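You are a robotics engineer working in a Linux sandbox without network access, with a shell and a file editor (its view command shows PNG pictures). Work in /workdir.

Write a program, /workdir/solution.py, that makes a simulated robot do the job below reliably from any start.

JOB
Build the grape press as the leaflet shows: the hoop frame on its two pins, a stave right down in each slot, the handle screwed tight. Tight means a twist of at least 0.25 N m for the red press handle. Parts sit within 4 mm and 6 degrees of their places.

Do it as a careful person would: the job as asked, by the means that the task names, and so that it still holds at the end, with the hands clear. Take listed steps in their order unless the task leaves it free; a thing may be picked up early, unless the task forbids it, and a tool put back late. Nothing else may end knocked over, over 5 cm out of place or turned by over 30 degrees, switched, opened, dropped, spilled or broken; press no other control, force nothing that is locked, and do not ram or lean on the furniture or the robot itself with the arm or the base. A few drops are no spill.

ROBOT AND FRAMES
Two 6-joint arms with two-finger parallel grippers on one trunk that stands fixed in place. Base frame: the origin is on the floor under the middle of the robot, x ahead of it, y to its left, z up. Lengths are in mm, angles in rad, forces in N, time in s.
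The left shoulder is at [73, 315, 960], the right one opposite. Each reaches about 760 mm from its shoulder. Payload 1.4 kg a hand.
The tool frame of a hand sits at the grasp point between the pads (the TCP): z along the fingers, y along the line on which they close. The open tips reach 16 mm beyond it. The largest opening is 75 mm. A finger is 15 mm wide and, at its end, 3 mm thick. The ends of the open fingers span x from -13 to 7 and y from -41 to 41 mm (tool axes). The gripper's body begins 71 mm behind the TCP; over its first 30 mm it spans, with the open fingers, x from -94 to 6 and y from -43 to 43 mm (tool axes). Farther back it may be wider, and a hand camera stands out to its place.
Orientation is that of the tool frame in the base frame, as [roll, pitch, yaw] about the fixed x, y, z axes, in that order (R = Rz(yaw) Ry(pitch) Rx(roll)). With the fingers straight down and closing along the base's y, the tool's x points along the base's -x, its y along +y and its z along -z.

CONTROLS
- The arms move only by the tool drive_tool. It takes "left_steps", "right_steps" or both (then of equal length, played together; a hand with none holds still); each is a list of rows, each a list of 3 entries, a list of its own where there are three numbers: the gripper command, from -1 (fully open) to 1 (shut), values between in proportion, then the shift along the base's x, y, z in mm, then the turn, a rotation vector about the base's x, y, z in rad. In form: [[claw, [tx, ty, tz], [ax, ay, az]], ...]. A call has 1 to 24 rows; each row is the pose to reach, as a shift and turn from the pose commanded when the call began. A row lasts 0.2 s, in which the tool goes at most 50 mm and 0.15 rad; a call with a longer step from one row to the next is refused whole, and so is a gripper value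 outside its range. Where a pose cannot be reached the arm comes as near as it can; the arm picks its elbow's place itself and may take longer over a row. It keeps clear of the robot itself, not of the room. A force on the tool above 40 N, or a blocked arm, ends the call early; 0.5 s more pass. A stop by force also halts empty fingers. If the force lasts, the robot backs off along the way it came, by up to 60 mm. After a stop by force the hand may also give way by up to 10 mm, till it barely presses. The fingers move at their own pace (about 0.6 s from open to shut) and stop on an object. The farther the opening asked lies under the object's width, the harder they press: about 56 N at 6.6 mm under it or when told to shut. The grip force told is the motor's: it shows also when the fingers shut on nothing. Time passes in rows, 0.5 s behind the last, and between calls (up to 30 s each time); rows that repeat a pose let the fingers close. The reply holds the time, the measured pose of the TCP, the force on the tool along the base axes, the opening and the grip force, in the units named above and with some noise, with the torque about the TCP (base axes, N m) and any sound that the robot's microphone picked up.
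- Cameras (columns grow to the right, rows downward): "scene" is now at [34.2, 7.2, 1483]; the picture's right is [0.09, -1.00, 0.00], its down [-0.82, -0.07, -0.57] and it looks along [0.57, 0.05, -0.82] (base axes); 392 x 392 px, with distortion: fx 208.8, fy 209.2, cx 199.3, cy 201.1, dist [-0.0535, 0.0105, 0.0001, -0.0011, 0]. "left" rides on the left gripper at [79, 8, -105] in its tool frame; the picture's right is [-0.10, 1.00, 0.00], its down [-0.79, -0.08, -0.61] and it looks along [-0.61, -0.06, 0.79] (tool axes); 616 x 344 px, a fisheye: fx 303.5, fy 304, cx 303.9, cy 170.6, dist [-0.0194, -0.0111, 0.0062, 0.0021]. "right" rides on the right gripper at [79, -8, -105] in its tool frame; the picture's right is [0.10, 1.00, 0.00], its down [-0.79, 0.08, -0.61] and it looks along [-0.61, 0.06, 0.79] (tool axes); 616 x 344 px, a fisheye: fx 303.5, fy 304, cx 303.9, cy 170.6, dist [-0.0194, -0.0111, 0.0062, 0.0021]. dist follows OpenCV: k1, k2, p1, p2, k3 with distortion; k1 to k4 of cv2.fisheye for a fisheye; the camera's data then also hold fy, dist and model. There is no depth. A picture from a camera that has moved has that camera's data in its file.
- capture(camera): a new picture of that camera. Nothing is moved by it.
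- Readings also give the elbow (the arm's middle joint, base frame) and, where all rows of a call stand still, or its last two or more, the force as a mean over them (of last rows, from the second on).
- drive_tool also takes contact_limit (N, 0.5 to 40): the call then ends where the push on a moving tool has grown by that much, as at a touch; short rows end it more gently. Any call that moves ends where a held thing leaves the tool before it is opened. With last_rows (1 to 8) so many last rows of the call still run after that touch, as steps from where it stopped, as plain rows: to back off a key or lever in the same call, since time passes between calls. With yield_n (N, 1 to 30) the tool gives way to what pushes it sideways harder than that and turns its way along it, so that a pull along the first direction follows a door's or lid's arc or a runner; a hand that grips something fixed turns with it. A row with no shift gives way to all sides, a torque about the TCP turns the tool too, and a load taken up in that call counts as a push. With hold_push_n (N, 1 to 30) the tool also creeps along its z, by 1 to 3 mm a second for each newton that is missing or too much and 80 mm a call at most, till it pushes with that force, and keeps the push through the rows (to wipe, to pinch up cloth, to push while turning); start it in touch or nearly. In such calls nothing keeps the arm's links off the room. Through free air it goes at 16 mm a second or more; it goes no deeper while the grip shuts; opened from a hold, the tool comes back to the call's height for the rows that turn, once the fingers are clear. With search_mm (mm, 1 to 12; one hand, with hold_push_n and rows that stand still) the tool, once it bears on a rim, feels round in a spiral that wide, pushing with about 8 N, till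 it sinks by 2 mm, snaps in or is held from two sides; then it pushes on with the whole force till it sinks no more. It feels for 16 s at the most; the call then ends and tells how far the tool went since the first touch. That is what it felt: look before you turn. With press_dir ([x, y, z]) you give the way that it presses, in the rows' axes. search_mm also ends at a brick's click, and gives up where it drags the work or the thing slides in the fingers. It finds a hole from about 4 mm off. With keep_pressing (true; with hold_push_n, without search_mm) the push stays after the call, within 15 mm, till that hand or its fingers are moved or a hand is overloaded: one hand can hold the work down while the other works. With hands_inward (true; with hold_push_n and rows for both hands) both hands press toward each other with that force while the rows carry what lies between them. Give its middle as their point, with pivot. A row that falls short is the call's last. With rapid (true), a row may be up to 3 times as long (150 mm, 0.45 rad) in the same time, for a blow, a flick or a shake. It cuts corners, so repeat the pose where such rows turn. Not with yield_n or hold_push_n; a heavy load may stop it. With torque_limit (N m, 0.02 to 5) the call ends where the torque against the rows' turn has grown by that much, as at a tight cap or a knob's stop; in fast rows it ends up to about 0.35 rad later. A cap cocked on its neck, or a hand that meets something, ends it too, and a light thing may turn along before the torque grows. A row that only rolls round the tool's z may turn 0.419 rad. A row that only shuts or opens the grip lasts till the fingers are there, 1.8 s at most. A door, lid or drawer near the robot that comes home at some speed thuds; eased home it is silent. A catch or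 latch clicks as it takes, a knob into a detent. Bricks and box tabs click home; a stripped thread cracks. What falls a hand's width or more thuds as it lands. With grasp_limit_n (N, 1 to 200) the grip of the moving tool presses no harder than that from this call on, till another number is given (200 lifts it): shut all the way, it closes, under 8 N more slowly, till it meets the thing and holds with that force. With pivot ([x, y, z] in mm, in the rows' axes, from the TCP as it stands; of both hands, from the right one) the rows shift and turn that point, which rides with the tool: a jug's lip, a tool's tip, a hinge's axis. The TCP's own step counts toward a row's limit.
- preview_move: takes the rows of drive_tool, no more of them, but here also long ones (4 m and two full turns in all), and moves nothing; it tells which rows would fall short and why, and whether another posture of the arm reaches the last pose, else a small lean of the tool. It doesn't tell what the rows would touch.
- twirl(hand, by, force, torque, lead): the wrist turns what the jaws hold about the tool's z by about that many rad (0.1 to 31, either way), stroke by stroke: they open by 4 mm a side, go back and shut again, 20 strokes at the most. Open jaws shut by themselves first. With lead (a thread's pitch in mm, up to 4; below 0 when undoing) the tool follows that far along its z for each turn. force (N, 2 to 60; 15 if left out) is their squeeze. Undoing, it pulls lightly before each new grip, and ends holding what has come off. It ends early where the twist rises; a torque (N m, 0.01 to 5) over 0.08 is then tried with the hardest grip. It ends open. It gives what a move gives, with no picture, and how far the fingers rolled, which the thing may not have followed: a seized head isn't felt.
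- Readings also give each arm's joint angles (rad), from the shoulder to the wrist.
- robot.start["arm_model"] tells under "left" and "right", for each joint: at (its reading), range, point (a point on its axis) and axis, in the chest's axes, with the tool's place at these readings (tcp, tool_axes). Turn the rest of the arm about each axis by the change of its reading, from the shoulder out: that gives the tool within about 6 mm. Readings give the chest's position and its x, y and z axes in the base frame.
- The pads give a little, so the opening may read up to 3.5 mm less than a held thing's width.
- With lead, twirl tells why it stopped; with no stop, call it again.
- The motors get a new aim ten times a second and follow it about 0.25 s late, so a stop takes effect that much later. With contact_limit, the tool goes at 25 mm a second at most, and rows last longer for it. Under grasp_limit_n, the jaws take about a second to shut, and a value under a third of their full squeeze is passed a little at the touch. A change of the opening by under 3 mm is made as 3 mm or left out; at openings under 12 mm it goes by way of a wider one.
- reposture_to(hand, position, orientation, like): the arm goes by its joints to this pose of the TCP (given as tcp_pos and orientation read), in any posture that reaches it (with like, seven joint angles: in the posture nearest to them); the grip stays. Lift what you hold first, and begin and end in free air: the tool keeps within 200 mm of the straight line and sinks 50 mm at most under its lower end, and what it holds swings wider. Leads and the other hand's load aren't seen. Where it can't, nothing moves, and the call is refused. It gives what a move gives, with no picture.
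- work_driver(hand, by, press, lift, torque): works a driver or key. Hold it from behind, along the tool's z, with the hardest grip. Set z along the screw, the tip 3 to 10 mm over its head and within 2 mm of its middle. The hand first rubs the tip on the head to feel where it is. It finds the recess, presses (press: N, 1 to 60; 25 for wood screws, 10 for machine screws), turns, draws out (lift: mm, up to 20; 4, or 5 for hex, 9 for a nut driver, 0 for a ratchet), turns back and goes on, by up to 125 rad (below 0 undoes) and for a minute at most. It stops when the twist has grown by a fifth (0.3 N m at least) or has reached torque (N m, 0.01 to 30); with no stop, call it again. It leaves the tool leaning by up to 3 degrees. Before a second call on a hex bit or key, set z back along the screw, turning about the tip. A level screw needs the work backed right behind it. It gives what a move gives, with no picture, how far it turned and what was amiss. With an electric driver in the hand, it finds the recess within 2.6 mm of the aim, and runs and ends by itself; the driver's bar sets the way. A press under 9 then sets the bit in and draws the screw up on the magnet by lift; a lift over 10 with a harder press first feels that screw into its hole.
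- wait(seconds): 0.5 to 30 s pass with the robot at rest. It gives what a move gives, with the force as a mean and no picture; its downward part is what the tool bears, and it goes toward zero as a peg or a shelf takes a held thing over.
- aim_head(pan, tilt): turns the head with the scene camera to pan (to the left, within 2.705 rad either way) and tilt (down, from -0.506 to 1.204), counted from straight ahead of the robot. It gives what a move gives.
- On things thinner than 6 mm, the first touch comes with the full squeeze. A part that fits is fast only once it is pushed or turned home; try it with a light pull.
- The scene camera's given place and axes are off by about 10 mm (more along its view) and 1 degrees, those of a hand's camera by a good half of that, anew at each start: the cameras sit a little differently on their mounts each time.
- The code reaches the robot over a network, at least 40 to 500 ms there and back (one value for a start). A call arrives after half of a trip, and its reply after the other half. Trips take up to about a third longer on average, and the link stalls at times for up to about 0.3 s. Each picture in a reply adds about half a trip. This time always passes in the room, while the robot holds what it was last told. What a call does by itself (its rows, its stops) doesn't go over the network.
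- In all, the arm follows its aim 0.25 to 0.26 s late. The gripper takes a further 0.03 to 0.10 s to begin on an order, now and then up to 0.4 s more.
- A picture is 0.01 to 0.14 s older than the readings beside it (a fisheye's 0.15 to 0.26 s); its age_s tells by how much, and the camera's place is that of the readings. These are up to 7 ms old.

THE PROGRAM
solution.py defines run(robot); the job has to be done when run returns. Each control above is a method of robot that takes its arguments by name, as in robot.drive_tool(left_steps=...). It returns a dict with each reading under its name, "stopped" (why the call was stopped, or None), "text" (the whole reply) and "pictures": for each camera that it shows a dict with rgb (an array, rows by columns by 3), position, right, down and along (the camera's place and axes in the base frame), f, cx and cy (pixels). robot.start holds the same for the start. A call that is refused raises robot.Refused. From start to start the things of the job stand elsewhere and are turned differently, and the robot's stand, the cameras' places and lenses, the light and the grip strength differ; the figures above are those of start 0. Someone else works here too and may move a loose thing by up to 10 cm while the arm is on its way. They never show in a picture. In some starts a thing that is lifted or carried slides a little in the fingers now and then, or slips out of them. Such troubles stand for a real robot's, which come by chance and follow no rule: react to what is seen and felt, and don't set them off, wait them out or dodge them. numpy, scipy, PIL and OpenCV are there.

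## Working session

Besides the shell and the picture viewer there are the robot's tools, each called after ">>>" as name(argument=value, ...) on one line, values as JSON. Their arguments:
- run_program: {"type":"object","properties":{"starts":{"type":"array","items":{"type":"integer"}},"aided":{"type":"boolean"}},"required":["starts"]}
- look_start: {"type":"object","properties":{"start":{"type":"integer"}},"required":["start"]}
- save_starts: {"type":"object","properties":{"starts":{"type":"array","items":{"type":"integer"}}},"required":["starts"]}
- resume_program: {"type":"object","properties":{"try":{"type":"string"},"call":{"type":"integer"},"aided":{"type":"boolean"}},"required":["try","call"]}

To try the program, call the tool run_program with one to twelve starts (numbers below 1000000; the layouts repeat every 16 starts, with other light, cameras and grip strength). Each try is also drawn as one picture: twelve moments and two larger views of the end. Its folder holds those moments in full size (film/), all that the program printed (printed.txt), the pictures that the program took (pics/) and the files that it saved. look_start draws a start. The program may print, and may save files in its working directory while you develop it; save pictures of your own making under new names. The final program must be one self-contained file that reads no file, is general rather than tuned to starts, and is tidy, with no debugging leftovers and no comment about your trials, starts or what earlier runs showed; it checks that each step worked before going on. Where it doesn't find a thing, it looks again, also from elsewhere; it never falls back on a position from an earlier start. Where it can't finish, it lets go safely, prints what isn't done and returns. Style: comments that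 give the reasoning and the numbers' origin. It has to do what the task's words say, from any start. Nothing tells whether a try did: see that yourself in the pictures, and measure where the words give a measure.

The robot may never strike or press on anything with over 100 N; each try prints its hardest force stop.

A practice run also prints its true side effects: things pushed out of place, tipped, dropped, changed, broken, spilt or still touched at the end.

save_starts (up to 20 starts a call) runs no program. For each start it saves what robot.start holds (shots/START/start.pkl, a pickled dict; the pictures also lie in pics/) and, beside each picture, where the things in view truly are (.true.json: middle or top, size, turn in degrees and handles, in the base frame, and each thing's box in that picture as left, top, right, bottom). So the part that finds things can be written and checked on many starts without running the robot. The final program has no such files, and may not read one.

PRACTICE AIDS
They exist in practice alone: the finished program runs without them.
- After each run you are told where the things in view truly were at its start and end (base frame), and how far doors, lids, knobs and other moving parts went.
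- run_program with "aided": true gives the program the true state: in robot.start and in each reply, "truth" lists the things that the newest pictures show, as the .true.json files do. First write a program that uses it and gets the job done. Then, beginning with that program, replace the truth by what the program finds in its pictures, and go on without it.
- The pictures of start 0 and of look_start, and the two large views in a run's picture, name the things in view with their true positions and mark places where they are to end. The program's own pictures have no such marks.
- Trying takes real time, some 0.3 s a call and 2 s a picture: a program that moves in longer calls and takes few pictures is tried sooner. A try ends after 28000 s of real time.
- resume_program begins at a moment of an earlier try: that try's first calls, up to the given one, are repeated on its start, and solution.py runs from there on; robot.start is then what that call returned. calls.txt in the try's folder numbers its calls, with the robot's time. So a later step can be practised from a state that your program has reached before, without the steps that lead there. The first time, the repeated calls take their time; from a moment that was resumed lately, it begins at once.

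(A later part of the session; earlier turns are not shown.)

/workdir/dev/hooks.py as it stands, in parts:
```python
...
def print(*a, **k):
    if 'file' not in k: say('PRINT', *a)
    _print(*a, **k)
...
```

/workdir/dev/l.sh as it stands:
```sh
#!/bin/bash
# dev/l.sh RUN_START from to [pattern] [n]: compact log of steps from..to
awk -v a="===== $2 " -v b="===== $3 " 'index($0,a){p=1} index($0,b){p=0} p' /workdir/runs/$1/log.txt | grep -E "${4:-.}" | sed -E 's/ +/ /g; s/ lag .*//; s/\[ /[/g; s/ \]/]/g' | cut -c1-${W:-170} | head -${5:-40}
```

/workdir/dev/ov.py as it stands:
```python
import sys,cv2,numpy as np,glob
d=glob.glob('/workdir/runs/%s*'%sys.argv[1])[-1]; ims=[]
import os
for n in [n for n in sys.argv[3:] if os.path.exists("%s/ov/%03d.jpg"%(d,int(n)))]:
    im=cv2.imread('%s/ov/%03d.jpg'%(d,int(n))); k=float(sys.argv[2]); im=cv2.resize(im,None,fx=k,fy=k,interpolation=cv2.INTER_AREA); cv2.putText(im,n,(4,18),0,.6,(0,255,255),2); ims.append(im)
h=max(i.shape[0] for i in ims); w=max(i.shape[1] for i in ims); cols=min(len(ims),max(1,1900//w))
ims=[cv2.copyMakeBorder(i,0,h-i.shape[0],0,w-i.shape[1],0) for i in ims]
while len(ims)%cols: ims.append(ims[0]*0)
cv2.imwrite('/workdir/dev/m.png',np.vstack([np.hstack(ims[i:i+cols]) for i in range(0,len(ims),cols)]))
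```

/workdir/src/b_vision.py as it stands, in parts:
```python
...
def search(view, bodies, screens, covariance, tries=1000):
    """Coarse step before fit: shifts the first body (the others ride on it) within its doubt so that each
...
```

```bash
cd /workdir && grep -E " c(139|14[01]) " runs/035_start48/log.txt | cut -c1-200; echo "## 65"; W=170 dev/l.sh 035_start65 2 3 'look|PRINT|touch|grip|slide|locate|REPLY|MISFIT' 45 | tail -22 | cut -c1-170; echo "## 50"; W=170 dev/l.sh 035_start50 25 end 'look|PRINT|push|slide|REPLY' 45
```

```text
 358.1 c140 look 29 right base:0.90/105(1.2,0.2) rack:0.65/1315(1.1,0.1) fram:0.54/1021(0.2,0.0) bloc:0.90/117(0.3,0.0) stra:0.63/30(2.0,0.5)
 358.1 c140 MISFIT strainer high 50.0 tilt 0.5 turn 0.0 xy [-0.1  0.2]
 358.1 c140 touch ('right', array([476.4,  47. , 844.4]), 'tilt 37', array([0., 0., 0.]))
 363.4 c141 PRINT strainer: the right arm did not get to its place
## 65
 194.3 c79 touch ('right', array([524.6, 106. , 843.9]), 'tilt 42', array([0., 0., 0.]))
 200.6 c82 look 14 right base:0.78/179(2.0,0.2) rack:0.84/1137(0.7,0.1) fram:0.56/603(0.2,0.1) !stra:0.08/154(0.0,0.0)
 200.6 c82 PRINT strainer: the strainer is not where it was
 213.0 c86 look 15 scene rack:0.68/1725(0.6,0.0) base:0.66/669(0.6,0.1) fram:0.55/1045(0.2,0.0) handl:0.84/148(0.1,0.1) bloc:0.83/165(0.1,0.0) bloc:0.81/155(0.2,0.0) boar
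 213.0 c87 look 16 left rack:0.68/996(15.1,0.9) !stra:0.00/0(0.0,0.0)
 222.3 c90 look 17 left hand:0.94/100(0.2,0.2) rack:0.76>>0.83/224(2.5,0.2) base:0.83/258(1.5,0.1) fram:0.45/786(0.3,0.0) bloc:0.91/163(0.5,0.1) bloc:0.88/163(0.4,0.1) ha
 227.6 c92 look 18 left hand:0.94/98(0.1,0.1) base:0.87/232(1.7,0.1) fram:0.49/351(0.9,0.1) bloc:0.88/163(0.8,0.1) bloc:0.90/163(0.1,0.0) bloc:0.86/95(0.0,0.0) !stra:0.20
 233.5 c94 look 19 left hand:0.95/98(0.1,0.1) base:0.84/268(0.9,0.1) rack:0.80/938(1.7,0.4) fram:0.51/789(0.2,0.0) bloc:0.85/80(1.1,0.1) bloc:0.87/163(0.6,0.1) bloc:0.80/
 233.5 c94 PRINT strainer: the strainer is not to be seen where it should be
 244.5 c98 look 20 scene rack:0.69/1723(0.2,0.0) base:0.65/669(0.1,0.0) fram:0.55/1045(0.1,0.0) handl:0.84/148(0.1,0.0) bloc:0.83/165(0.1,0.0) bloc:0.80/155(0.1,0.0) boar
 244.5 c99 look 21 left hand:0.94/98(0.0,0.1) rack:0.66/978(0.9,0.1) !stra:0.00/0(0.0,0.0)
 253.7 c102 look 22 left hand:0.94/98(0.0,0.1) rack:0.76/230(0.4,0.0) base:0.87/260(0.5,0.1) fram:0.44/781(0.2,0.0) bloc:0.92/163(0.2,0.1) bloc:0.94/163(0.2,0.0) handl:0.
 258.8 c104 look 23 left hand:0.93/98(0.0,0.1) base:0.85/235(0.6,0.1) fram:0.44/342(0.1,0.0) bloc:0.75/163(0.3,0.0) bloc:0.90/163(0.0,0.0) bloc:0.94/67(0.1,0.0) !stra:0.2
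 264.8 c106 look 24 left hand:0.95/98(0.0,0.0) base:0.83/273(0.6,0.1) rack:0.80/934(0.4,0.1) fram:0.51/779(0.2,0.0) bloc:0.90/87(0.4,0.0) bloc:0.86/163(0.4,0.0) bloc:0.82
 264.8 c106 PRINT strainer: the strainer is not to be seen where it should be
 275.6 c110 look 25 scene rack:0.70/1723(0.1,0.0) base:0.66/669(0.1,0.0) fram:0.56/1043(0.1,0.0) handl:0.84/148(0.1,0.0) bloc:0.84/165(0.1,0.0) bloc:0.81/155(0.1,0.0) boa
 275.6 c111 look 26 left hand:0.95/98(0.0,0.0) rack:0.67/973(0.8,0.1) !stra:0.00/0(0.0,0.0)
 284.9 c114 look 27 left hand:0.93/98(0.0,0.0) rack:0.79/234(0.4,0.0) base:0.82/265(0.4,0.0) fram:0.46/776(0.1,0.0) bloc:0.94/163(0.2,0.1) bloc:0.90/163(0.2,0.0) handl:0.
 290.1 c116 look 28 left hand:0.93/98(0.0,0.0) base:0.85/234(0.4,0.1) fram:0.45/339(0.3,0.0) bloc:0.73/163(0.2,0.0) bloc:0.92/163(0.0,0.0) bloc:0.91/67(0.1,0.0) !stra:0.2
 295.9 c118 look 29 left hand:0.95/98(0.0,0.0) base:0.85/273(0.5,0.1) rack:0.79/935(0.7,0.1) fram:0.52/784(0.1,0.0) bloc:0.87/90(0.4,0.0) bloc:0.89/163(0.3,0.0) bloc:0.84
 295.9 c118 PRINT strainer: the strainer is not to be seen where it should be
 307.0 c122 look 30 scene rack:0.69/1723(0.1,0.0) base:0.66/669(0.1,0.0) fram:0.56/1043(0.1,0.0) handl:0.84/148(0.0,0.0) bloc:0.84/165(0.1,0.0) bloc:0.81/155(0.1,0.0) boa
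## 50
1341.5 c593 slide [-0. -0. -45.] short [-2.2 3.3 -6.1] F [-0.7, 0.7, 3.9]
1347.3 c596 push [3.1 5.1 0.] at [436.9 36. 938.3] short [-17.3 -2.2 -20.1] F [-3.9, -1.6, 3.9]
1348.8 c597 push [5.6 5.7 0.] at [438. 39. 938.5] short [-15.6 3.5 -20.3] F [-5.7, -4.3, 3.4]
1350.3 c598 push [7.8 6.3 0.] at [464.7 80.8 942.2] short [-39.9 -33.7 -24.] F [-0.4, 0.2, 0.7]
1352.0 c599 push [10. -4.5 0.] at [511.8 44.1 970.] short [-47.8 23.1 -51.8] F [-1.3, 0.4, -0.1]
1353.7 c600 push [0. -12. 0.] at [488.2 -32.1 948.3] short [12. 72. -30.1] F [-0.4, 0.3, -0.3]
1355.6 c601 push [-12. -1.1 0.] at [425.4 -25.7 904.9] short [53.3 13. 13.3] F [1.0, 0.2, 0.2]
1357.3 c602 push [-6.9 9.8 0.] at [420.5 2.8 912.4] short [16.3 -11.9 5.8] F [3.9, -8.7, 2.0]
1361.5 c604 slide [0. 0. 45.] short [1.1 0.6 2.6] F [-0.6, 0.3, -0.5]
1361.5 c605 look 132 left base:0.62/502(2.7,0.2) handl:0.85/140(1.6,2.0)
1361.5 c605 PRINT tightening: the handle did not stand up to the push
1372.7 c609 look 133 scene rack:0.71>>0.84/381(6.0,0.3) base:0.60/2464(0.3,0.1)
1386.4 c614 slide [-0. -0. -45.] short [3. -3.7 3.9] F [-0.1, 0.3, 0.4]
1392.3 c617 push [0.8 -5.9 0.] at [498.3 44.6 920.6] short [-0. 0.8 -2.5] F [-1.0, 5.9, -1.7]
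1393.8 c618 push [0.9 -7.9 0.] at [498. 43.5 920.2] short [0.6 1.2 -2.1] F [-2.1, 8.3, 1.0]
1395.2 c619 push [1. -10. 0.] at [498.1 42.7 920.4] short [0.9 1.3 -2.3] F [-2.8, 11.2, 0.7]
1396.8 c620 push [0.9 -11. 0.] at [498.6 40.1 921.3] short [0.7 3.2 -3.2] F [-2.1, 10.1, -1.8]
1398.3 c621 push [0.2 -12. 0.] at [498.7 37.7 921.6] short [1.7 3. -3.4] F [-0.9, 12.2, 0.1]
1399.8 c622 push [-0.5 -12. 0.] at [498.7 36.8 921.6] short [2.4 1.7 -3.4] F [-2.0, 14.0, 0.7]
1401.3 c623 push [-0.8 -12. 0.] at [498.6 36.8 921.6] short [2.8 0.8 -3.4] F [-2.3, 13.1, -0.1]
1405.4 c625 slide [0. 0. 45.] short [-1. 0.5 3.2] F [0.1, -0.3, -0.9]
1405.4 c626 look 134 left handl:0.73/149(3.3,10.8)
1411.4 c629 look 135 left hand:0.92/100(0.0,0.0) base:0.57/1449(2.3,0.2) handl:0.85/148(1.1,10.5)
1421.6 c632 PRINT The press is built.
```

```bash
cd /workdir && echo "## 60"; W=150 dev/l.sh 035_start60 12 14 'look|PRINT|grip|slide|settle|REPLY|MISFIT' 50
```

```text
## 60
 657.5 c346 grip stave left hold [1.6 0. 0. 98. 26. 35.] tilt 42 turns 180 180 0.1s
 664.1 c347 settle left 1 at [394.1 298.5 915.1] miss [0.9 -0.7 -0.2] [-0.8 -0.9 3.4]
 664.1 c348 look 78 left rack:0.91/485(0.2,0.1) base:0.56/510(0.3,0.1) stav:0.96/69(0.2,0.3)
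 666.9 c349 settle left 1 at [395.7 297.4 884.9] miss [-0.6 0.6 0.9] [0.6 -1.1 3.6]
 666.9 c350 look 79 left rack:0.88/524(0.2,0.0) base:0.48/339(0.3,0.0) stav:0.94/95(0.6,0.4)
 672.9 c353 settle left 3 at [399. 297.9 887.9] miss [-3.3 0. -2.3] [-0.5 8.3 1.7]
 675.1 c355 slide [-0. -0. -26.] short [5.1 -0.8 3.3] F [1.1, -0.3, 0.4]
 676.3 c356 grip 0.0 -> 25.2 at [390.1 298.3 856.]
 678.0 c357 slide [0. 0. 55.] short [-0.2 0.5 -0.8] F [0.1, 0.0, -1.2]
 678.0 c358 look 80 left rack:0.89/465(1.4,0.1) base:0.59/469(0.2,0.0) stav:0.88/99(1.3,0.4)
 685.4 c360 settle left 2 at [466.2 -35.4 979.2] miss [1.7 0.3 -1.7] [-0.4 -0.5 -0.4]
 685.4 c361 look 81 left base:0.62>>0.76/68(2.6,1.5) coll:0.87/89(3.1,0.1) stav:0.87/101(0.1,0.1)
 692.6 c365 settle left 4 at [466.7 -37.1 979.4] miss [-0.7 1.5 -1.9] [2.1 0.8 -3.2]
 695.2 c367 slide [-0. -0. -26.] short [-1.2 -0.5 0.6] F [0.7, -0.6, 1.2]
 697.5 c369 slide [-0. -0. -39.] short [-0.6 -0.8 -0.1] F [0.0, 0.2, 0.0]
 699.6 c371 grip 35.0 -> 35.1 at [469. -34.8 915.1]
 701.6 c373 look 82 left base:0.74/62(1.0,0.4) coll:0.87/89(0.2,0.0) stav:0.92/53(1.4,1.6)
 701.6 c373 MISFIT stave high 1.3 tilt 0.6 turn 1.4 xy [-0.1 0.1]
 701.6 c373 grip stave left hold [0. 0. 0. 98. 10. 20.] tilt 31 turns 180 180 0.1s
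 711.2 c375 settle left 2 at [345.1 264.2 916.1] miss [1.6 0.7 -0.5] [-0.3 -1.7 0.4]
 711.2 c376 look 83 left rack:0.72/717(0.7,0.1) base:0.53/1057(2.3,0.8) stav:0.61/89(0.9,2.1)
 714.4 c377 settle left 1 at [346.1 266.2 887.1] miss [0.4 -1. -0.5] [0.5 2.7 -2.9]
 714.4 c378 look 84 left rack:0.79/666(0.5,0.1) base:0.55/809(0.4,0.1) stav:0.87/115(0.4,1.8)
 717.0 c379 settle left 1 at [348.5 265.8 887.] miss [-1.8 -0.3 -0.4] [-1.4 5.6 -4.5]
 718.4 c380 slide [-0. -0. -26.] short [-0.4 -0. -1.2] F [-0.2, 0.1, 0.9]
 719.5 c381 grip 0.0 -> 9.1 at [347.1 265.5 861.7]
 721.3 c382 slide [0. 0. 55.] short [-0.1 -0.1 1.2] F [-0.1, -0.9, -1.5]
 721.3 c383 look 85 left rack:0.73/582(0.4,0.0) base:0.54/1136(0.3,0.1) stav:0.61/106(1.9,0.9)
 729.7 c385 settle left 2 at [465.8 2.1 980.4] miss [-0.1 0.7 3.] [-3. -0.8 3.7]
 729.7 c386 look 86 left base:0.61/598(0.7,0.1) coll:0.81/26(1.2,0.1) stav:0.58>>0.83/117(9.5,5.9)
 732.9 c387 settle left 1 at [467.5 0.8 981.9] miss [-0.5 0.4 2.9] [-1.8 -0.5 3.5]
 732.9 c388 look 87 left base:0.62/668(0.4,0.1) stav:0.87/118(0.5,0.5)
 735.4 c389 settle left 1 at [467.3 2. 981.7] miss [0. -0.9 2.9] [-0.6 0.4 0.7]
 737.9 c391 slide [-0. -0. -26.] short [2.3 -2.2 -16.5] F [0.3, 0.0, 8.6]
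 739.3 c392 slide [0. 0. 26.] short [-0. -0.1 -1.1] F [-1.6, 0.3, -0.5]
 739.3 c393 look 88 left base:0.63/669(0.5,0.1) stav:0.88/118(0.3,0.2)
 741.7 c394 settle left 1 at [467.6 1.2 984.4] miss [-0.2 -0.2 0.1] [-1.5 1.7 -3.3]
 744.2 c396 slide [-0. -0. -26.] short [2.3 -2. -16.] F [-2.4, 1.3, 3.0]
 745.6 c397 slide [0. 0. 26.] short [1. -0.8 -1.5] F [-1.7, 2.3, -0.4]
 745.6 c398 look 89 left base:0.65/670(0.3,0.0) stav:0.86/118(0.3,0.1)
 750.5 c401 settle left 3 at [466.7 2.7 983.3] miss [0.8 -1.7 1.2] [-3.5 -7.8 -4.3]
 753.1 c403 slide [-0. -0. -26.] short [2.5 -2.5 -16.1] F [-2.9, 1.9, 5.0]
 754.5 c404 slide [0. 0. 26.] short [0.9 -1.2 -0.5] F [-0.9, 1.4, -0.2]
 754.5 c405 look 90 left base:0.63/674(0.1,0.0) stav:0.84/118(0.2,0.1)
 757.0 c406 settle left 1 at [466.2 2. 987.4] miss [1.4 -1.1 -2.9] [0.9 5.1 -2.]
 759.5 c408 slide [-0. -0. -26.] short [2.9 -1.2 -15.9] F [-3.8, 1.2, 5.7]
 760.9 c409 slide [0. 0. 26.] short [0.1 -0.7 -2.5] F [-1.2, 1.3, -1.8]
 760.9 c409 PRINT stave 5: the stave does not go in
 762.1 c411 look 91 left base:0.62/611(0.3,0.0) stav:0.86/118(0.1,0.1)
 769.3 c413 settle left 2 at [345.5 263.2 897.7] miss [0.7 -0.8 -1.] [0.8 0.5 -0.3]
```

```bash
cd /workdir && python dev/ov.py 035_start60 0.75 85 86 88 91
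```

```text
(no output)
```

View /workdir/dev/m.png

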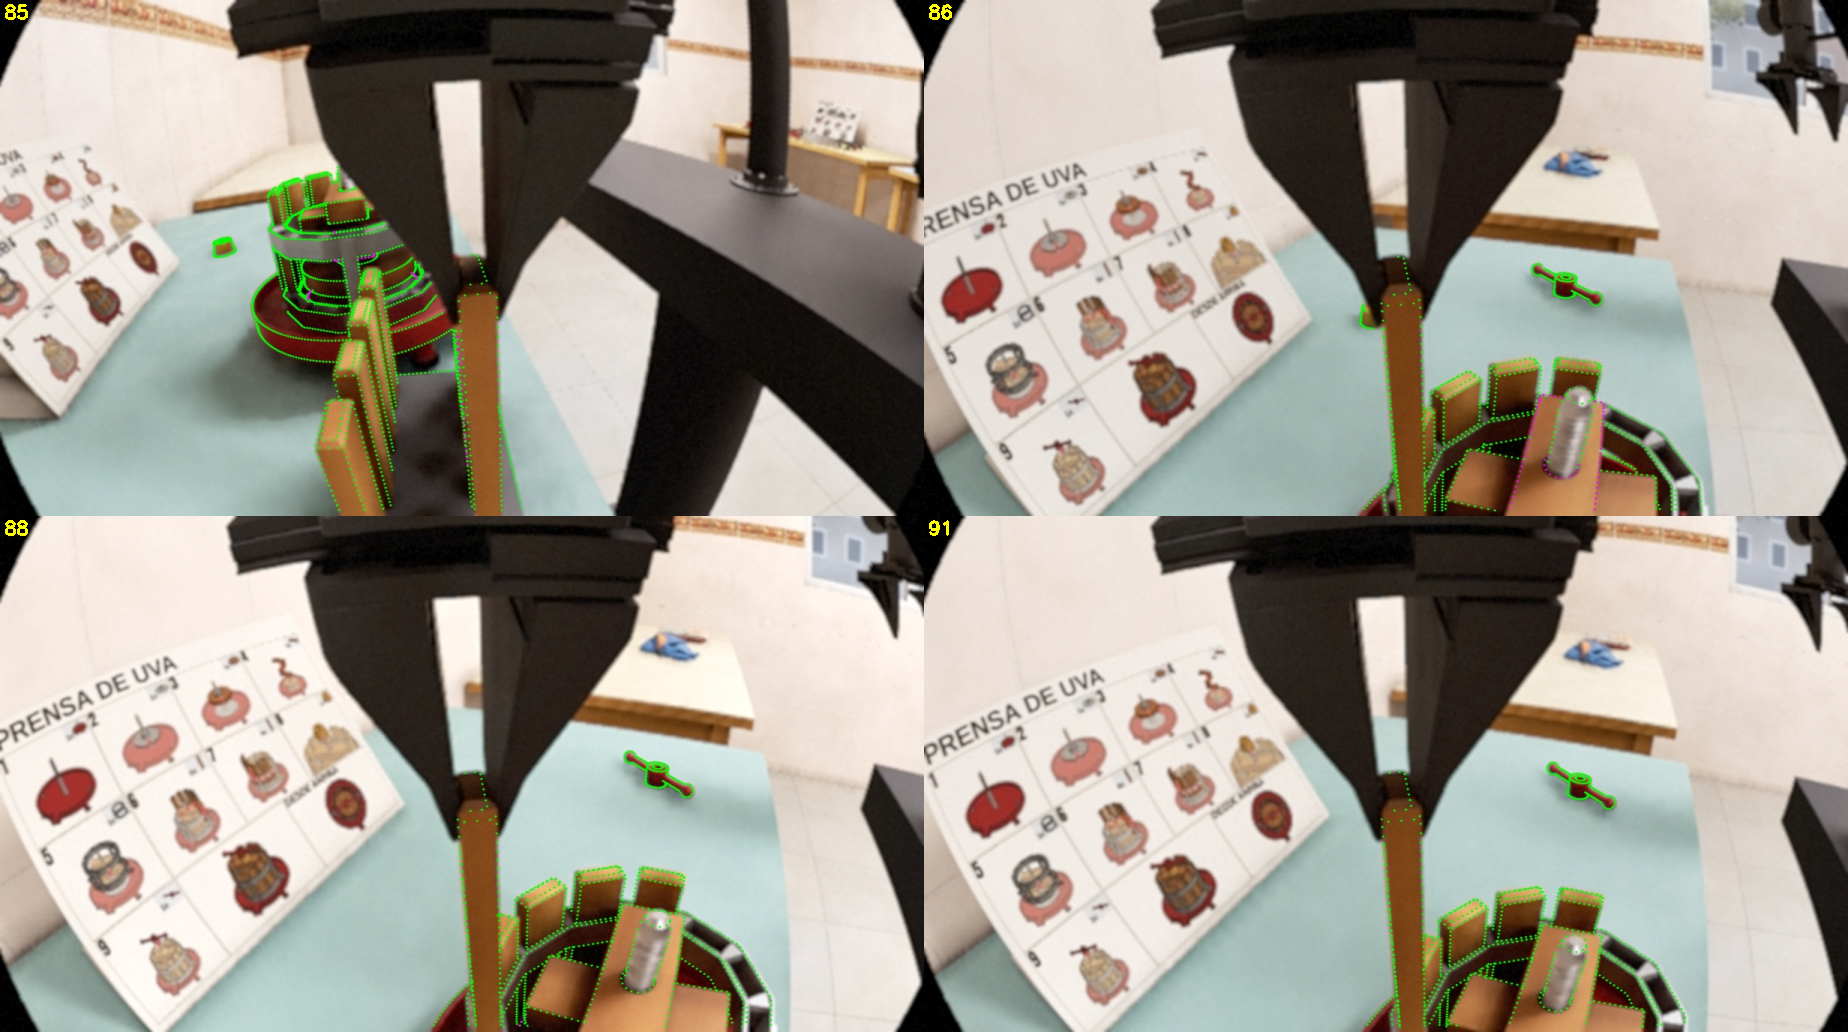

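```bash
cd /workdir && cat > dev/st.py <<'EOF'
import re,sys,glob
for d in sorted(sum([glob.glob('/workdir/runs/%s*'%a) for a in sys.argv[1:]],[])):
    rows=[];cur=None
    for l in open(d+'/log.txt'):
        m=re.search(r'grip stave (\w+) hold \[ *([\d.]+).* tilt (\d+)',l)
        if m: g=('W' if float(m[2])>1 else 'T')+m[3]
        if re.search(r'grip 0.0 -> +(9|8|10|24|25|26)\.',l) and 'g' in dir(): cur=[g]; rows.append(cur)
        elif cur is not None:
            m=re.search(r'look (\d+) .*?(!?)stav:(\S+?)/\d+\(([\d.]+),([\d.]+)\)',l)
            if m and ('>>' in m[3] or float(m[5])>1.5 or m[2]): cur.append('%s%s(%s,%s)'%(m[2],m[3],m[4],m[5]))
            m=re.search(r'slide \[.*-26\.\] short \[ *(\S+) +(\S+) +(\S+) *\]',l)
            if m: cur.append('x' if float(m[3])<-8 else 'ok')
            if re.search(r'grip (20|35)',l): cur=None
    if rows: print(d[-11:],' | '.join(' '.join(r[:9]) for r in rows[:14]))
EOF
python dev/st.py 028 035_start50 035_start60; sed -n 150,330p src/b_vision.py
```

```text
028_start32 W42 ok | W42 ok | W42 ok | W47 ok | T31 ok | T25 x ok | W25 ok | W25 ok | W25 ok | W37 ok | T25 ok | W52 ok
028_start45 T37 ok | W37 ok | W37 ok | W37 ok | T31 ok | T25 ok | T25 ok | W25 ok | W18 ok | W25 ok | T25 ok | T25 ok
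035_start50 T31 ok | W42 ok | W37 ok | W42 ok | W42 ok | T31 ok | T25 ok | W31 ok | W25 ok | W25 ok | W31 ok | T25 ok
035_start60 W42 0.84(2.9,1.6) ok | W42 0.83>>0.89(1.3,1.9) ok | W42 0.84>>0.92(2.5,2.9) ok | W42 ok | T31 0.58>>0.83(9.5,5.9) x x x x 0.33>>0.76(18.7,7.5) x x
    """A part as the camera sees it: sharp edges, outlines of round stretches, and convex solids that hide."""
    SPACING = 3.0  # mm between the points that stand for an edge
    PLANES = 12    # faces of each solid; fewer are padded

    def __init__(self, stuff, levels=None, turns=(0.0,), crowded=False):
        """For find: two heights at which the footprint shows, the yaws to try, and whether it stands among others."""
        self.stuff, self.levels, self.turns, self.crowded = stuff, levels, turns, crowded
        self.points, self.tangents = np.zeros((0, 3)), np.zeros((0, 3))
        self.rounds, self.balls = [], []
        self.solids, self.corners = np.zeros((0, self.PLANES + 2, 4)), []

    def line(self, a, b):
        a, b = np.asarray(a, float), np.asarray(b, float)
        n = max(1, int(np.linalg.norm(b - a) / self.SPACING + 0.37))
        self.points = np.r_[self.points, a + (b - a) * ((np.arange(n) + 0.5) / n)[:, None]]
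        self.tangents = np.r_[self.tangents, np.tile(unit(b - a), (n, 1))]

    def loop(self, corners):
        for a, b in zip(corners, np.roll(corners, -1, 0)):
            self.line(a, b)

    def circle(self, r, z, at=(0.0, 0.0), start=0.0, end=2 * np.pi):
        n = max(10, int((end - start) * r / self.SPACING + 0.37))
        a = start + (np.arange(n) + 0.5) * (end - start) / n
        self.points = np.r_[self.points, np.c_[at[0] + r * np.cos(a), at[1] + r * np.sin(a), np.full(n, z)]]
        self.tangents = np.r_[self.tangents, np.c_[-np.sin(a), np.cos(a), np.zeros(n)]]

    def solid(self, corners):
        self.corners.append(np.asarray(corners, float))
        self.box = np.array([extreme(np.concatenate(self.corners), 0) for extreme in (np.min, np.max)])
        planes = ConvexHull(self.corners[-1]).equations
        planes = planes[np.unique(np.round(planes * [50, 50, 50, 1] + 0.123), axis=0, return_index=True)[1]]
        self.solids = np.r_[self.solids, np.resize(planes, (1, self.PLANES + 2, 4))]

    def prism(self, outline, z0, z1, edges=True):
        low, high = (np.c_[outline, np.full(len(outline), z)] for z in (z0, z1))
        self.solid(np.r_[low, high])
        if edges:
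            self.loop(low)
            self.loop(high)
            for a, b in zip(low, high):
                self.line(a, b)

    def cone(self, r0, z0, r1, z1, at=(0.0, 0.0), rims=(True, True), hides=True):
        """An upright cylinder or cone."""
        self.rounds.append((np.array([at[0], at[1], z0]), np.array([at[0], at[1], z1]), r0, r1))
        for wanted, r, z in zip(rims, (r0, r1), (z0, z1)):
            if wanted:
                self.circle(r, z, at)
        if hides:
            a = np.arange(self.PLANES) * 2 * np.pi / self.PLANES
            self.solid(np.concatenate([np.c_[at[0] + r * np.cos(a), at[1] + r * np.sin(a), np.full(len(a), z)]
                                       for r, z in ((r0, z0), (r1, z1))]))

    def edges_from(self, eye):
        """Edge points and their directions for a camera at eye (in the shape's own frame)."""
        points, tangents = [self.points], [self.tangents]
        for a, b, r0, r1 in self.rounds:
            length = np.linalg.norm(b - a)
            axis = (b - a) / length
            height = (eye - a) @ axis
            off = eye - a - height * axis
            away = np.linalg.norm(off) + 1e-9
            cos = (r0 + (r1 - r0) * height / length) / away
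            if abs(cos) < 0.97:
                n = max(1, int(length / self.SPACING + 0.37))
                for side in (-1, 1):
                    out = (cos * off + side * np.sqrt(1 - cos * cos) * np.cross(axis, off)) / away
                    p, q = a + r0 * out, b + r1 * out
                    points.append(p + (q - p) * ((np.arange(n) + 0.5) / n)[:, None])
                    tangents.append(np.tile(unit(q - p), (n, 1)))
        for middle, r in self.balls:
            sight = unit(eye - middle)
            u = unit(np.cross(sight, [1.0, 0.0, 1e-3]))
            v = np.cross(sight, u)
            a = np.linspace(-2.2, 2.2, 13)[:, None] + (np.pi / 2 if v @ (middle * [1, 1, 0]) > 0 else -np.pi / 2)
            points.append(middle + r * (np.cos(a) * u + np.sin(a) * v))
            tangents.append(np.cos(a) * v - np.sin(a) * u)
        return np.concatenate(points), np.concatenate(tangents)

    def hides(self, eye, points, grow):
        """Which points lie behind the solids (grown by grow mm), all in the shape's own frame."""
        hidden = np.zeros(len(points), bool)
        rays = (points - eye).astype(np.float32)
        for planes in self.solids.astype(np.float32):
            room = (grow - planes[:, :3] @ eye - planes[:, 3]).astype(np.float32)
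            rate = rays @ planes[:, :3].T
            t = room / np.where(np.abs(rate) < 1e-6, 1e-6, rate)
            enter = np.where(rate < -1e-6, t, 0.0).max(1)
            leave = np.where(rate > -1e-6, t, 1.0).min(1)
            hidden |= enter < np.minimum(leave, 1.0)
        return hidden

    def distance(self, points):
        """How far points lie outside the solids; beside an edge it tells a little less than the truth."""
        return np.min(np.max(self.solids[:, :, :3] @ points.T + self.solids[:, :, 3:], 1), 0)


class Body(Placed):
    """A shape at a pose. A fit leaves in it how many of its edge points were in sight, and the share that matched."""

    def __init__(self, kind, shape, T, parent=None):
        self.kind, self.shape, self.seen, self.match = kind, shape, 0, 0.0
        self.place(T, parent)

    @property
    def middle(self):
        return apply(self.T, self.shape.box.mean(0))

    def footprint(self):
        return hull(apply(self.T, np.concatenate(self.shape.corners)))

    def outline(self, view):
        """The pixels of the body's solids, each as a convex polygon."""
        to_camera = inv(view.T) @ self.T
        solids = [apply(to_camera, corners) for corners in self.shape.corners]
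        return [cv2.convexHull(np.clip(view.lens(X), -2e3, 2e3).round().astype(np.int32)) for X in solids if X[:, 2].min() > 5.0]


def doubt(across, up, tilt_deg, turn_deg):
    """The covariance of a step."""
    return np.diag(np.maximum(np.r_[across, across, up, np.radians([tilt_deg, tilt_deg, turn_deg])], 1e-5) ** 2)


def carried(covariance, lever):
    """The covariance of a step, told for a point that lies lever away."""
    H = np.eye(6)
    H[:3, 3:] = np.cross(np.eye(3), lever).T
    return H @ covariance @ H.T


def visible_edges(view, body, screens):
    """The edge points of a body that the camera has in sight, and their directions (body's frame)."""
    T, camera = body.T, view.at
    eye = apply(inv(T), camera)
    points, tangents = body.shape.edges_from(eye)
    keep = view.inside(view.project(apply(T, points))) & (np.abs(np.sum(unit(points - eye) * tangents, 1)) < 0.97)
    points, tangents = points[keep], tangents[keep]
    for screen in [body] + [other for other in screens if other is not body]:
        if len(points):
            to_screen = inv(screen.T)
            start, ends = apply(to_screen, camera), apply(to_screen @ T, points)
            low, high = screen.shape.box
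            if np.all(np.minimum(start, ends.min(0)) < high) and np.all(np.maximum(start, ends.max(0)) > low):
                keep = ~screen.shape.hides(start, ends, 1.0 if screen.kind == 'hand' and screen is not body else -0.4)
                points, tangents = points[keep], tangents[keep]
    return points, tangents


def image_normals(view, T, points, tangents):
    uv = view.project(apply(T, points))
    d = unit(view.project(apply(T, points + 0.5 * tangents)) - uv + 1e-12)
    return uv, np.stack([-d[..., 1], d[..., 0]], -1)


def pixel_slopes(view, P, normal, pivot):
    """The pixels of the points P, and how far they move along their normals per step about the pivot."""
    uv = view.project(P + 0.1 * np.eye(4, 3, -1)[:, None])
    slope = np.sum((uv[1:] - uv[0]) * normal, -1).T / 0.1
    return uv[0], np.c_[slope, np.cross(P - pivot, slope)]


def outlines(view, bodies, screens):
    """The bodies' visible outlines: for each point its material, place, and the way out in the picture."""
    found = []
    for body in bodies:
        points, tangents = visible_edges(view, body, screens)
        if len(points):
            T = body.T
            uv, normal = image_normals(view, T, points, tangents)
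            rays = view.rays(np.r_[uv - 2.0 * normal, uv + 2.0 * normal])
            hit = np.zeros(len(rays), bool)
            for alike in (other for other in bodies if other.shape.stuff == body.shape.stuff):
                back = inv(alike.T)
                hit |= alike.shape.hides(apply(back, view.at), apply(back, view.at + 3000.0 * rays), 0.3)
            side, P = 1.0 * hit[:len(uv)] - hit[len(uv):], apply(T, points)
            found += [(body.shape.stuff, P[k], normal[k] * side[k]) for k in np.flatnonzero(side)]
    return found


def search(view, bodies, screens, covariance, tries=1000):
```

```bash
cd /workdir && echo "## 54"; W=140 dev/l.sh 035_start54 1 2 'look|PRINT|locate' 5;  W=150 dev/l.sh 035_start54 7 8 'look|PRINT|grip|slide|locate|REPLY|MISFIT|push' 60 | tail -n +6; echo "## 53"; W=140 dev/l.sh 035_start53 1 2 'look|PRINT|locate' 14 | tail -4
```

```text
## 54
 87.4 c26 look 6 left hand:0.93/100(0.0,0.0) base:0.91/329(3.9,0.8) rack:0.88/156(3.9,0.2) fram:0.79/705(1.0,0.1) bloc:0.99/156(1.5,0.2) han
 107.3 c37 look 7 left hand:0.95/100(0.0,0.0) base:0.79/415(30.2,8.0) rack:0.90/305(2.9,0.1) fram:0.73/589(0.1,0.0) bloc:0.99/163(0.3,0.0) h
 405.4 c175 slide [-0. -0. -30.] short [0.5 -0.7 -1.] F [-1.0, 0.2, 0.7]
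 406.8 c176 grip 0.0 -> 16.8 at [526.3 317.9 820.5]
 408.8 c177 slide [0. 0. 55.] short [0.3 0.5 3.5] F [-0.6, -0.1, -5.1]
 408.8 c178 look 40 left rack:0.83/493(0.8,0.1) fram:0.81/716(1.1,0.8)
 417.4 c181 look 41 left fram:0.76/715(0.1,0.1)
 422.7 c184 slide [-0. -0. -26.] short [1.7 -0.9 0.6] F [-1.6, -1.7, -3.7]
 423.8 c185 slide [-0. -0. -4.] short [2. -0.3 -0.9] F [-1.0, 0.0, -3.2]
 426.2 c187 grip 28.0 -> 28.1 at [391. 599. 820.8]
 428.0 c189 look 42 left fram:0.87/726(2.3,0.3)
 428.0 c189 grip frame left hold [2.6 34. 58.9 63. 16. 28.] tilt 31 turns 180 180 0.4s
 432.5 c191 look 43 left fram:0.89/580(2.5,0.3)
 435.2 c193 look 44 left fram:0.87/640(0.3,0.1)
 439.2 c195 slide [-0. -0. -30.] short [-0.2 -0.8 -1.2] F [-0.5, 0.4, -0.3]
 440.8 c196 grip 0.0 -> 16.5 at [458.5 480.6 821.3]
 442.4 c197 REPLY drive_tool stopped in row 5 (left hand): the held thing left the tool; [([448.4, 496.2, 878.4], [0.7, 0.7, -0.7])] {} []
 442.4 c197 PRINT frame: the left arm stopped: stopped in row 5 (left hand): the held thing left the tool; the commanded pose is now the measured one
 448.8 c201 look 45 scene rack:0.52>>0.69/1832(6.3,0.6) base:0.67>>0.73/1002(2.2,0.1) handl:0.79/148(0.9,0.1) coll:0.75/92(0.2,0.0)
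 448.8 c201 locate frame True [0. 0.] -> [423.4 553.] yaw 2
 454.3 c203 look 46 left hand:0.93/100(0.0,0.0) rack:0.90/734(5.7,0.7) fram:0.54>>0.70/1037(8.4,1.1)
 457.4 c205 look 47 left hand:0.90/100(0.0,0.0) rack:0.89/834(2.1,0.1) fram:0.65/1052(0.2,0.3)
 457.4 c205 grip frame left hold [2.6 34. 58.9 63. 16. 28.] tilt 31 turns 180 180 0.4s
 463.2 c207 locate frame True [424.3 543.9] -> [456.3 524.1] yaw 0
 463.2 c207 look 48 left !fram:0.14/591(0.0,0.0) fram:0.83/676(0.1,0.1)
 463.2 c207 grip frame left hold [2.6 34. 58.9 63. 16. 28.] tilt 31 turns 180 180 0.4s
 469.5 c209 look 49 left fram:0.87/586(2.3,0.1) rack:0.93/1316(1.3,0.1) base:0.74/433(1.1,1.0)
 472.7 c211 look 50 left fram:0.81/648(0.4,0.1) rack:0.91/1124(0.5,0.0) base:0.76/334(0.3,0.5)
 477.3 c213 slide [-0. -0. -30.] short [-0. 0.3 -1.3] F [0.0, 0.4, 0.1]
 478.6 c214 grip 0.0 -> 19.5 at [418.1 466.7 821.1]
 479.9 c215 grip 28.0 -> 27.7 at [418. 466.7 820.7]
 481.4 c216 slide [0. 0. 30.] short [-0.9 -0.6 0.] F [-0.7, 0.0, -0.7]
 481.4 c216 PRINT frame: the fingers missed the frame
 488.3 c219 look 51 scene rack:0.66/1830(0.6,0.0) base:0.72/1005(0.1,0.1) fram:0.45>>0.58/1015(6.5,0.1) handl:0.80/147(0.5,0.0) coll:0.75/92(0.1,0.0)
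 493.1 c221 look 52 left hand:0.92/100(0.0,0.0) rack:0.87/702(1.1,0.1) fram:0.70/1047(5.3,0.2)
 493.1 c221 grip frame left hold [4.2 -58.9 34. 63. 16. 28.] tilt 42 turns 0 180 0.3s
 502.0 c224 look 53 left fram:0.86/485(1.7,0.1) rack:0.93/855(0.6,0.1)
 504.9 c226 look 54 left fram:0.83/606(0.2,0.0) rack:0.92/673(0.2,0.1) base:0.86/118(0.5,0.3)
 509.3 c228 slide [-0. -0. -30.] short [0.5 -0.4 -1.2] F [0.2, 0.8, 0.1]
 510.6 c229 grip 0.0 -> 16.8 at [395.1 496.3 820.3]
 512.5 c230 slide [0. 0. 55.] short [0.5 0. 2.3] F [-0.1, 0.3, -4.1]
 512.5 c231 look 55 left rack:0.92/773(1.0,0.1) fram:0.73/509(1.7,0.9)
 524.5 c234 look 56 left handl:0.97/147(2.8,0.2) fram:0.38>>0.75/511(4.7,2.1)
 526.9 c236 look 57 left handl:0.96/149(0.9,0.1) !coll:0.00/14(0.0,0.0) fram:0.75/510(0.0,0.0)
 531.4 c238 slide [-0. -0. -26.] short [0.1 -0.9 0.2] F [1.7, -1.5, -3.8]
 536.1 c240 slide [-0. -0. -131.] short [-2.6 -0.6 -13.2] F [-1.9, 0.5, 2.7]
 539.1 c242 grip 21.5 -> 21.4 at [435.9 -55.2 870.8]
 542.5 c244 look 58 left handl:0.95/146(2.2,0.2) fram:1.00/33(1.3,0.9)
 548.6 c246 look 59 left hand:0.92/100(0.0,0.0) base:0.48/499(1.3,0.1) handl:0.89/127(0.5,0.1) !coll:0.28/18(0.0,0.0) fram:0.41>>0.72/655(15.7,1.7)
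 548.6 c246 MISFIT frame high 14.8 tilt 1.6 turn 0.4 xy [-0.8 4.6]
 556.4 c248 look 60 left base:0.54>>0.68/423(1.6,2.4) fram:0.72/595(0.9,1.9)
 561.2 c250 slide [-0. -0. -45.] short [0. -0.7 -1.4] F [-0.2, 0.6, -0.3]
 564.4 c252 push [-0. -0. -6.] at [446.6 84.2 876.9] short [2.8 -0.9 7.5] F [0.4, -0.6, 1.9]
 567.4 c254 slide [0. 0. 45.] short [-1.1 0.1 0.7] F [0.5, -0.6, -0.5]
 567.4 c255 look 61 left base:0.50>>0.61/435(1.7,1.1) coll:0.66>>0.80/25(16.4,0.4) fram:0.73/592(7.3,3.3)
 567.4 c255 MISFIT frame high 4.3 tilt 3.1 turn 2.3 xy [-0.1 -0.]
## 53
 82.5 c30 look 8 right boar:0.81/193(0.7,0.1) coll:0.85>>0.93/72(0.7,2.1)
 93.8 c39 look 9 right boar:0.83/212(1.5,0.1) coll:0.93/89(0.9,0.0)
 104.5 c43 look 10 right hand:0.91/102(0.0,0.1) base:0.80/382(1.3,0.1) rack:0.90/169(0.9,0.1) fram:0.65/898(0.3,0.2) bloc:1.00/39(0.5,0.1) b
 132.3 c56 look 11 right hand:0.92/102(0.0,0.1) base:0.68/446(50.3,4.9) rack:0.72/1213(1.8,0.1) handl:0.87/23(1.1,0.1) bloc:0.99/74(0.4,0.1)
```

```bash
cd /workdir && W=200 dev/l.sh 035_start57 0 1 'look|PRINT|locate' 48 | cut -c1-170; python dev/ov.py 035_start57 0.6 1 2 3 4 5 6
```

```text
 13.1 c6 locate base True [0. 0.] -> [421. -412.8] yaw -134
 13.1 c6 locate rack True [0. 0.] -> [537.7 -108.] yaw 49
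 13.1 c6 locate frame True [0. 0.] -> [645.9 -261.3] yaw 6
 13.1 c6 locate board True [0. 0.] -> [287.5 -789.1] yaw -0
 13.1 c6 locate strainer True [0. 0.] -> [381.8 -654.1] yaw -0
 13.1 c6 locate block True [0. 0.] -> [256.7 -551.1] yaw 120
 13.1 c6 locate block True [0. 0.] -> [253.8 -322.1] yaw 41
 13.1 c6 locate block False [0. 0.] -> [0. 0.] yaw 0
 13.1 c6 locate collar True [0. 0.] -> [188.1 -638.7] yaw -0
 13.1 c6 locate handle False [0. 0.] -> [0. 0.] yaw 0
 35.7 c9 look 1 left hand:0.91/98(5.7,0.9) rack:0.84/1144(14.3,3.4) base:0.90/526(2.7,1.1) fram:0.57/763(1.6,1.0) bloc:0.95/162(1.6,0.5)
 35.7 c9 locate block False [0. 0.] -> [0. 0.] yaw 0
 35.7 c9 locate handle False [0. 0.] -> [0. 0.] yaw 0
 55.6 c14 look 2 right hand:0.79/100(2.9,0.8) base:0.73/509(8.8,3.2) rack:0.63/1564(1.2,0.1) fram:0.52/520(0.1,0.2) bloc:0.83/114(1.9,0.2) stra:0.70>>0.79/197(3.0,0.8) bo
 55.6 c14 locate block True [0. 0.] -> [669.4 -669.7] yaw 33
 55.6 c14 locate handle False [0. 0.] -> [0. 0.] yaw 0
 64.8 c16 locate block False [669.4 -669.7] -> [669.4 -669.7] yaw 33
 64.8 c16 look 3 right hand:0.91/100(0.2,0.3) !bloc:0.18/163(0.0,0.0)
 64.8 c16 locate handle False [0. 0.] -> [0. 0.] yaw 0
 71.7 c19 locate block False [669.4 -669.8] -> [669.4 -669.8] yaw 33
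 71.7 c19 look 4 right hand:0.95/100(0.1,0.1) !bloc:0.23/149(0.0,0.0)
 71.7 c19 locate handle False [0. 0.] -> [0. 0.] yaw 0
 78.6 c21 look 5 right hand:0.94/100(0.1,0.1) base:0.81/370(5.2,0.6) fram:0.47/1024(0.7,0.2) bloc:0.93/96(0.5,0.3) stra:0.66/197(0.7,2.3) boar:0.93/279(1.0,0.1) coll:0.91
 78.6 c21 locate block False [0. 0.] -> [0. 0.] yaw 0
 78.6 c21 locate handle False [0. 0.] -> [0. 0.] yaw 0
 78.6 c22 locate board False [287.4 -790.9] -> [287.4 -790.9] yaw 0
 78.6 c22 locate collar False [186. -639.8] -> [186. -639.8] yaw -14
 78.6 c22 look 6 scene rack:0.75/1787(0.2,0.0) base:0.85/539(0.2,0.0) fram:0.59/1072(0.1,0.1) bloc:0.82/153(0.2,0.0) stra:0.81/194(0.0,0.0) !boar:0.18/283(0.0,0.0) bloc:0
 78.6 c22 locate block False [0. 0.] -> [0. 0.] yaw 0
 78.6 c22 locate handle False [0. 0.] -> [0. 0.] yaw 0
 88.7 c24 look 7 right hand:0.94/100(0.0,0.1) bloc:0.97/69(1.7,0.1) stra:0.74>>0.82/197(4.3,0.4) boar:0.89/236(1.5,0.1) coll:0.84/91(2.3,0.1)
 88.7 c24 locate block False [0. 0.] -> [0. 0.] yaw 0
 88.7 c24 locate handle False [0. 0.] -> [0. 0.] yaw 0
 88.7 c25 look 8 scene rack:0.74/1787(0.1,0.0) base:0.85/539(0.2,0.0) fram:0.60/1072(0.1,0.1) bloc:0.82/153(0.1,0.0) stra:0.84/197(0.7,0.0) boar:0.82/283(0.3,0.0) bloc:0.
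 88.7 c25 locate block False [0. 0.] -> [0. 0.] yaw 0
 88.7 c25 locate handle False [0. 0.] -> [0. 0.] yaw 0
 100.6 c27 look 9 right hand:0.92/100(0.0,0.1) base:0.84/344(0.4,0.0) rack:0.63/1569(0.8,0.1) fram:0.41/961(0.2,0.0) stra:0.80/167(1.7,0.0)
 100.6 c27 locate block False [0. 0.] -> [0. 0.] yaw 0
 100.6 c27 locate handle False [0. 0.] -> [0. 0.] yaw 0
 100.6 c28 locate strainer False [379.8 -655.7] -> [379.8 -655.7] yaw 2
 100.6 c28 locate board False [286.9 -790.5] -> [286.9 -790.5] yaw 0
 100.6 c28 locate block False [256.3 -552.7] -> [256.3 -552.7] yaw 120
 100.6 c28 locate collar False [186.9 -641.] -> [186.9 -641.] yaw -14
 100.6 c28 look 10 scene rack:0.75/1787(0.0,0.0) base:0.83/488(0.1,0.0) fram:0.59/1073(0.1,0.1) bloc:0.82/153(0.1,0.0) !stra:0.18/197(0.0,0.0) !boar:0.22/283(0.0,0.0) !bl
 100.6 c28 locate block False [0. 0.] -> [0. 0.] yaw 0
 100.6 c28 locate handle False [0. 0.] -> [0. 0.] yaw 0
 111.9 c30 locate frame False [646. -264.4] -> [646. -264.4] yaw 6
 111.9 c30 look 11 right hand:0.91/100(0.0,0.0) rack:0.76/1144(0.6,0.1) base:0.82/94(0.8,0.1) !fram:0.36/969(0.0,0.0)
```

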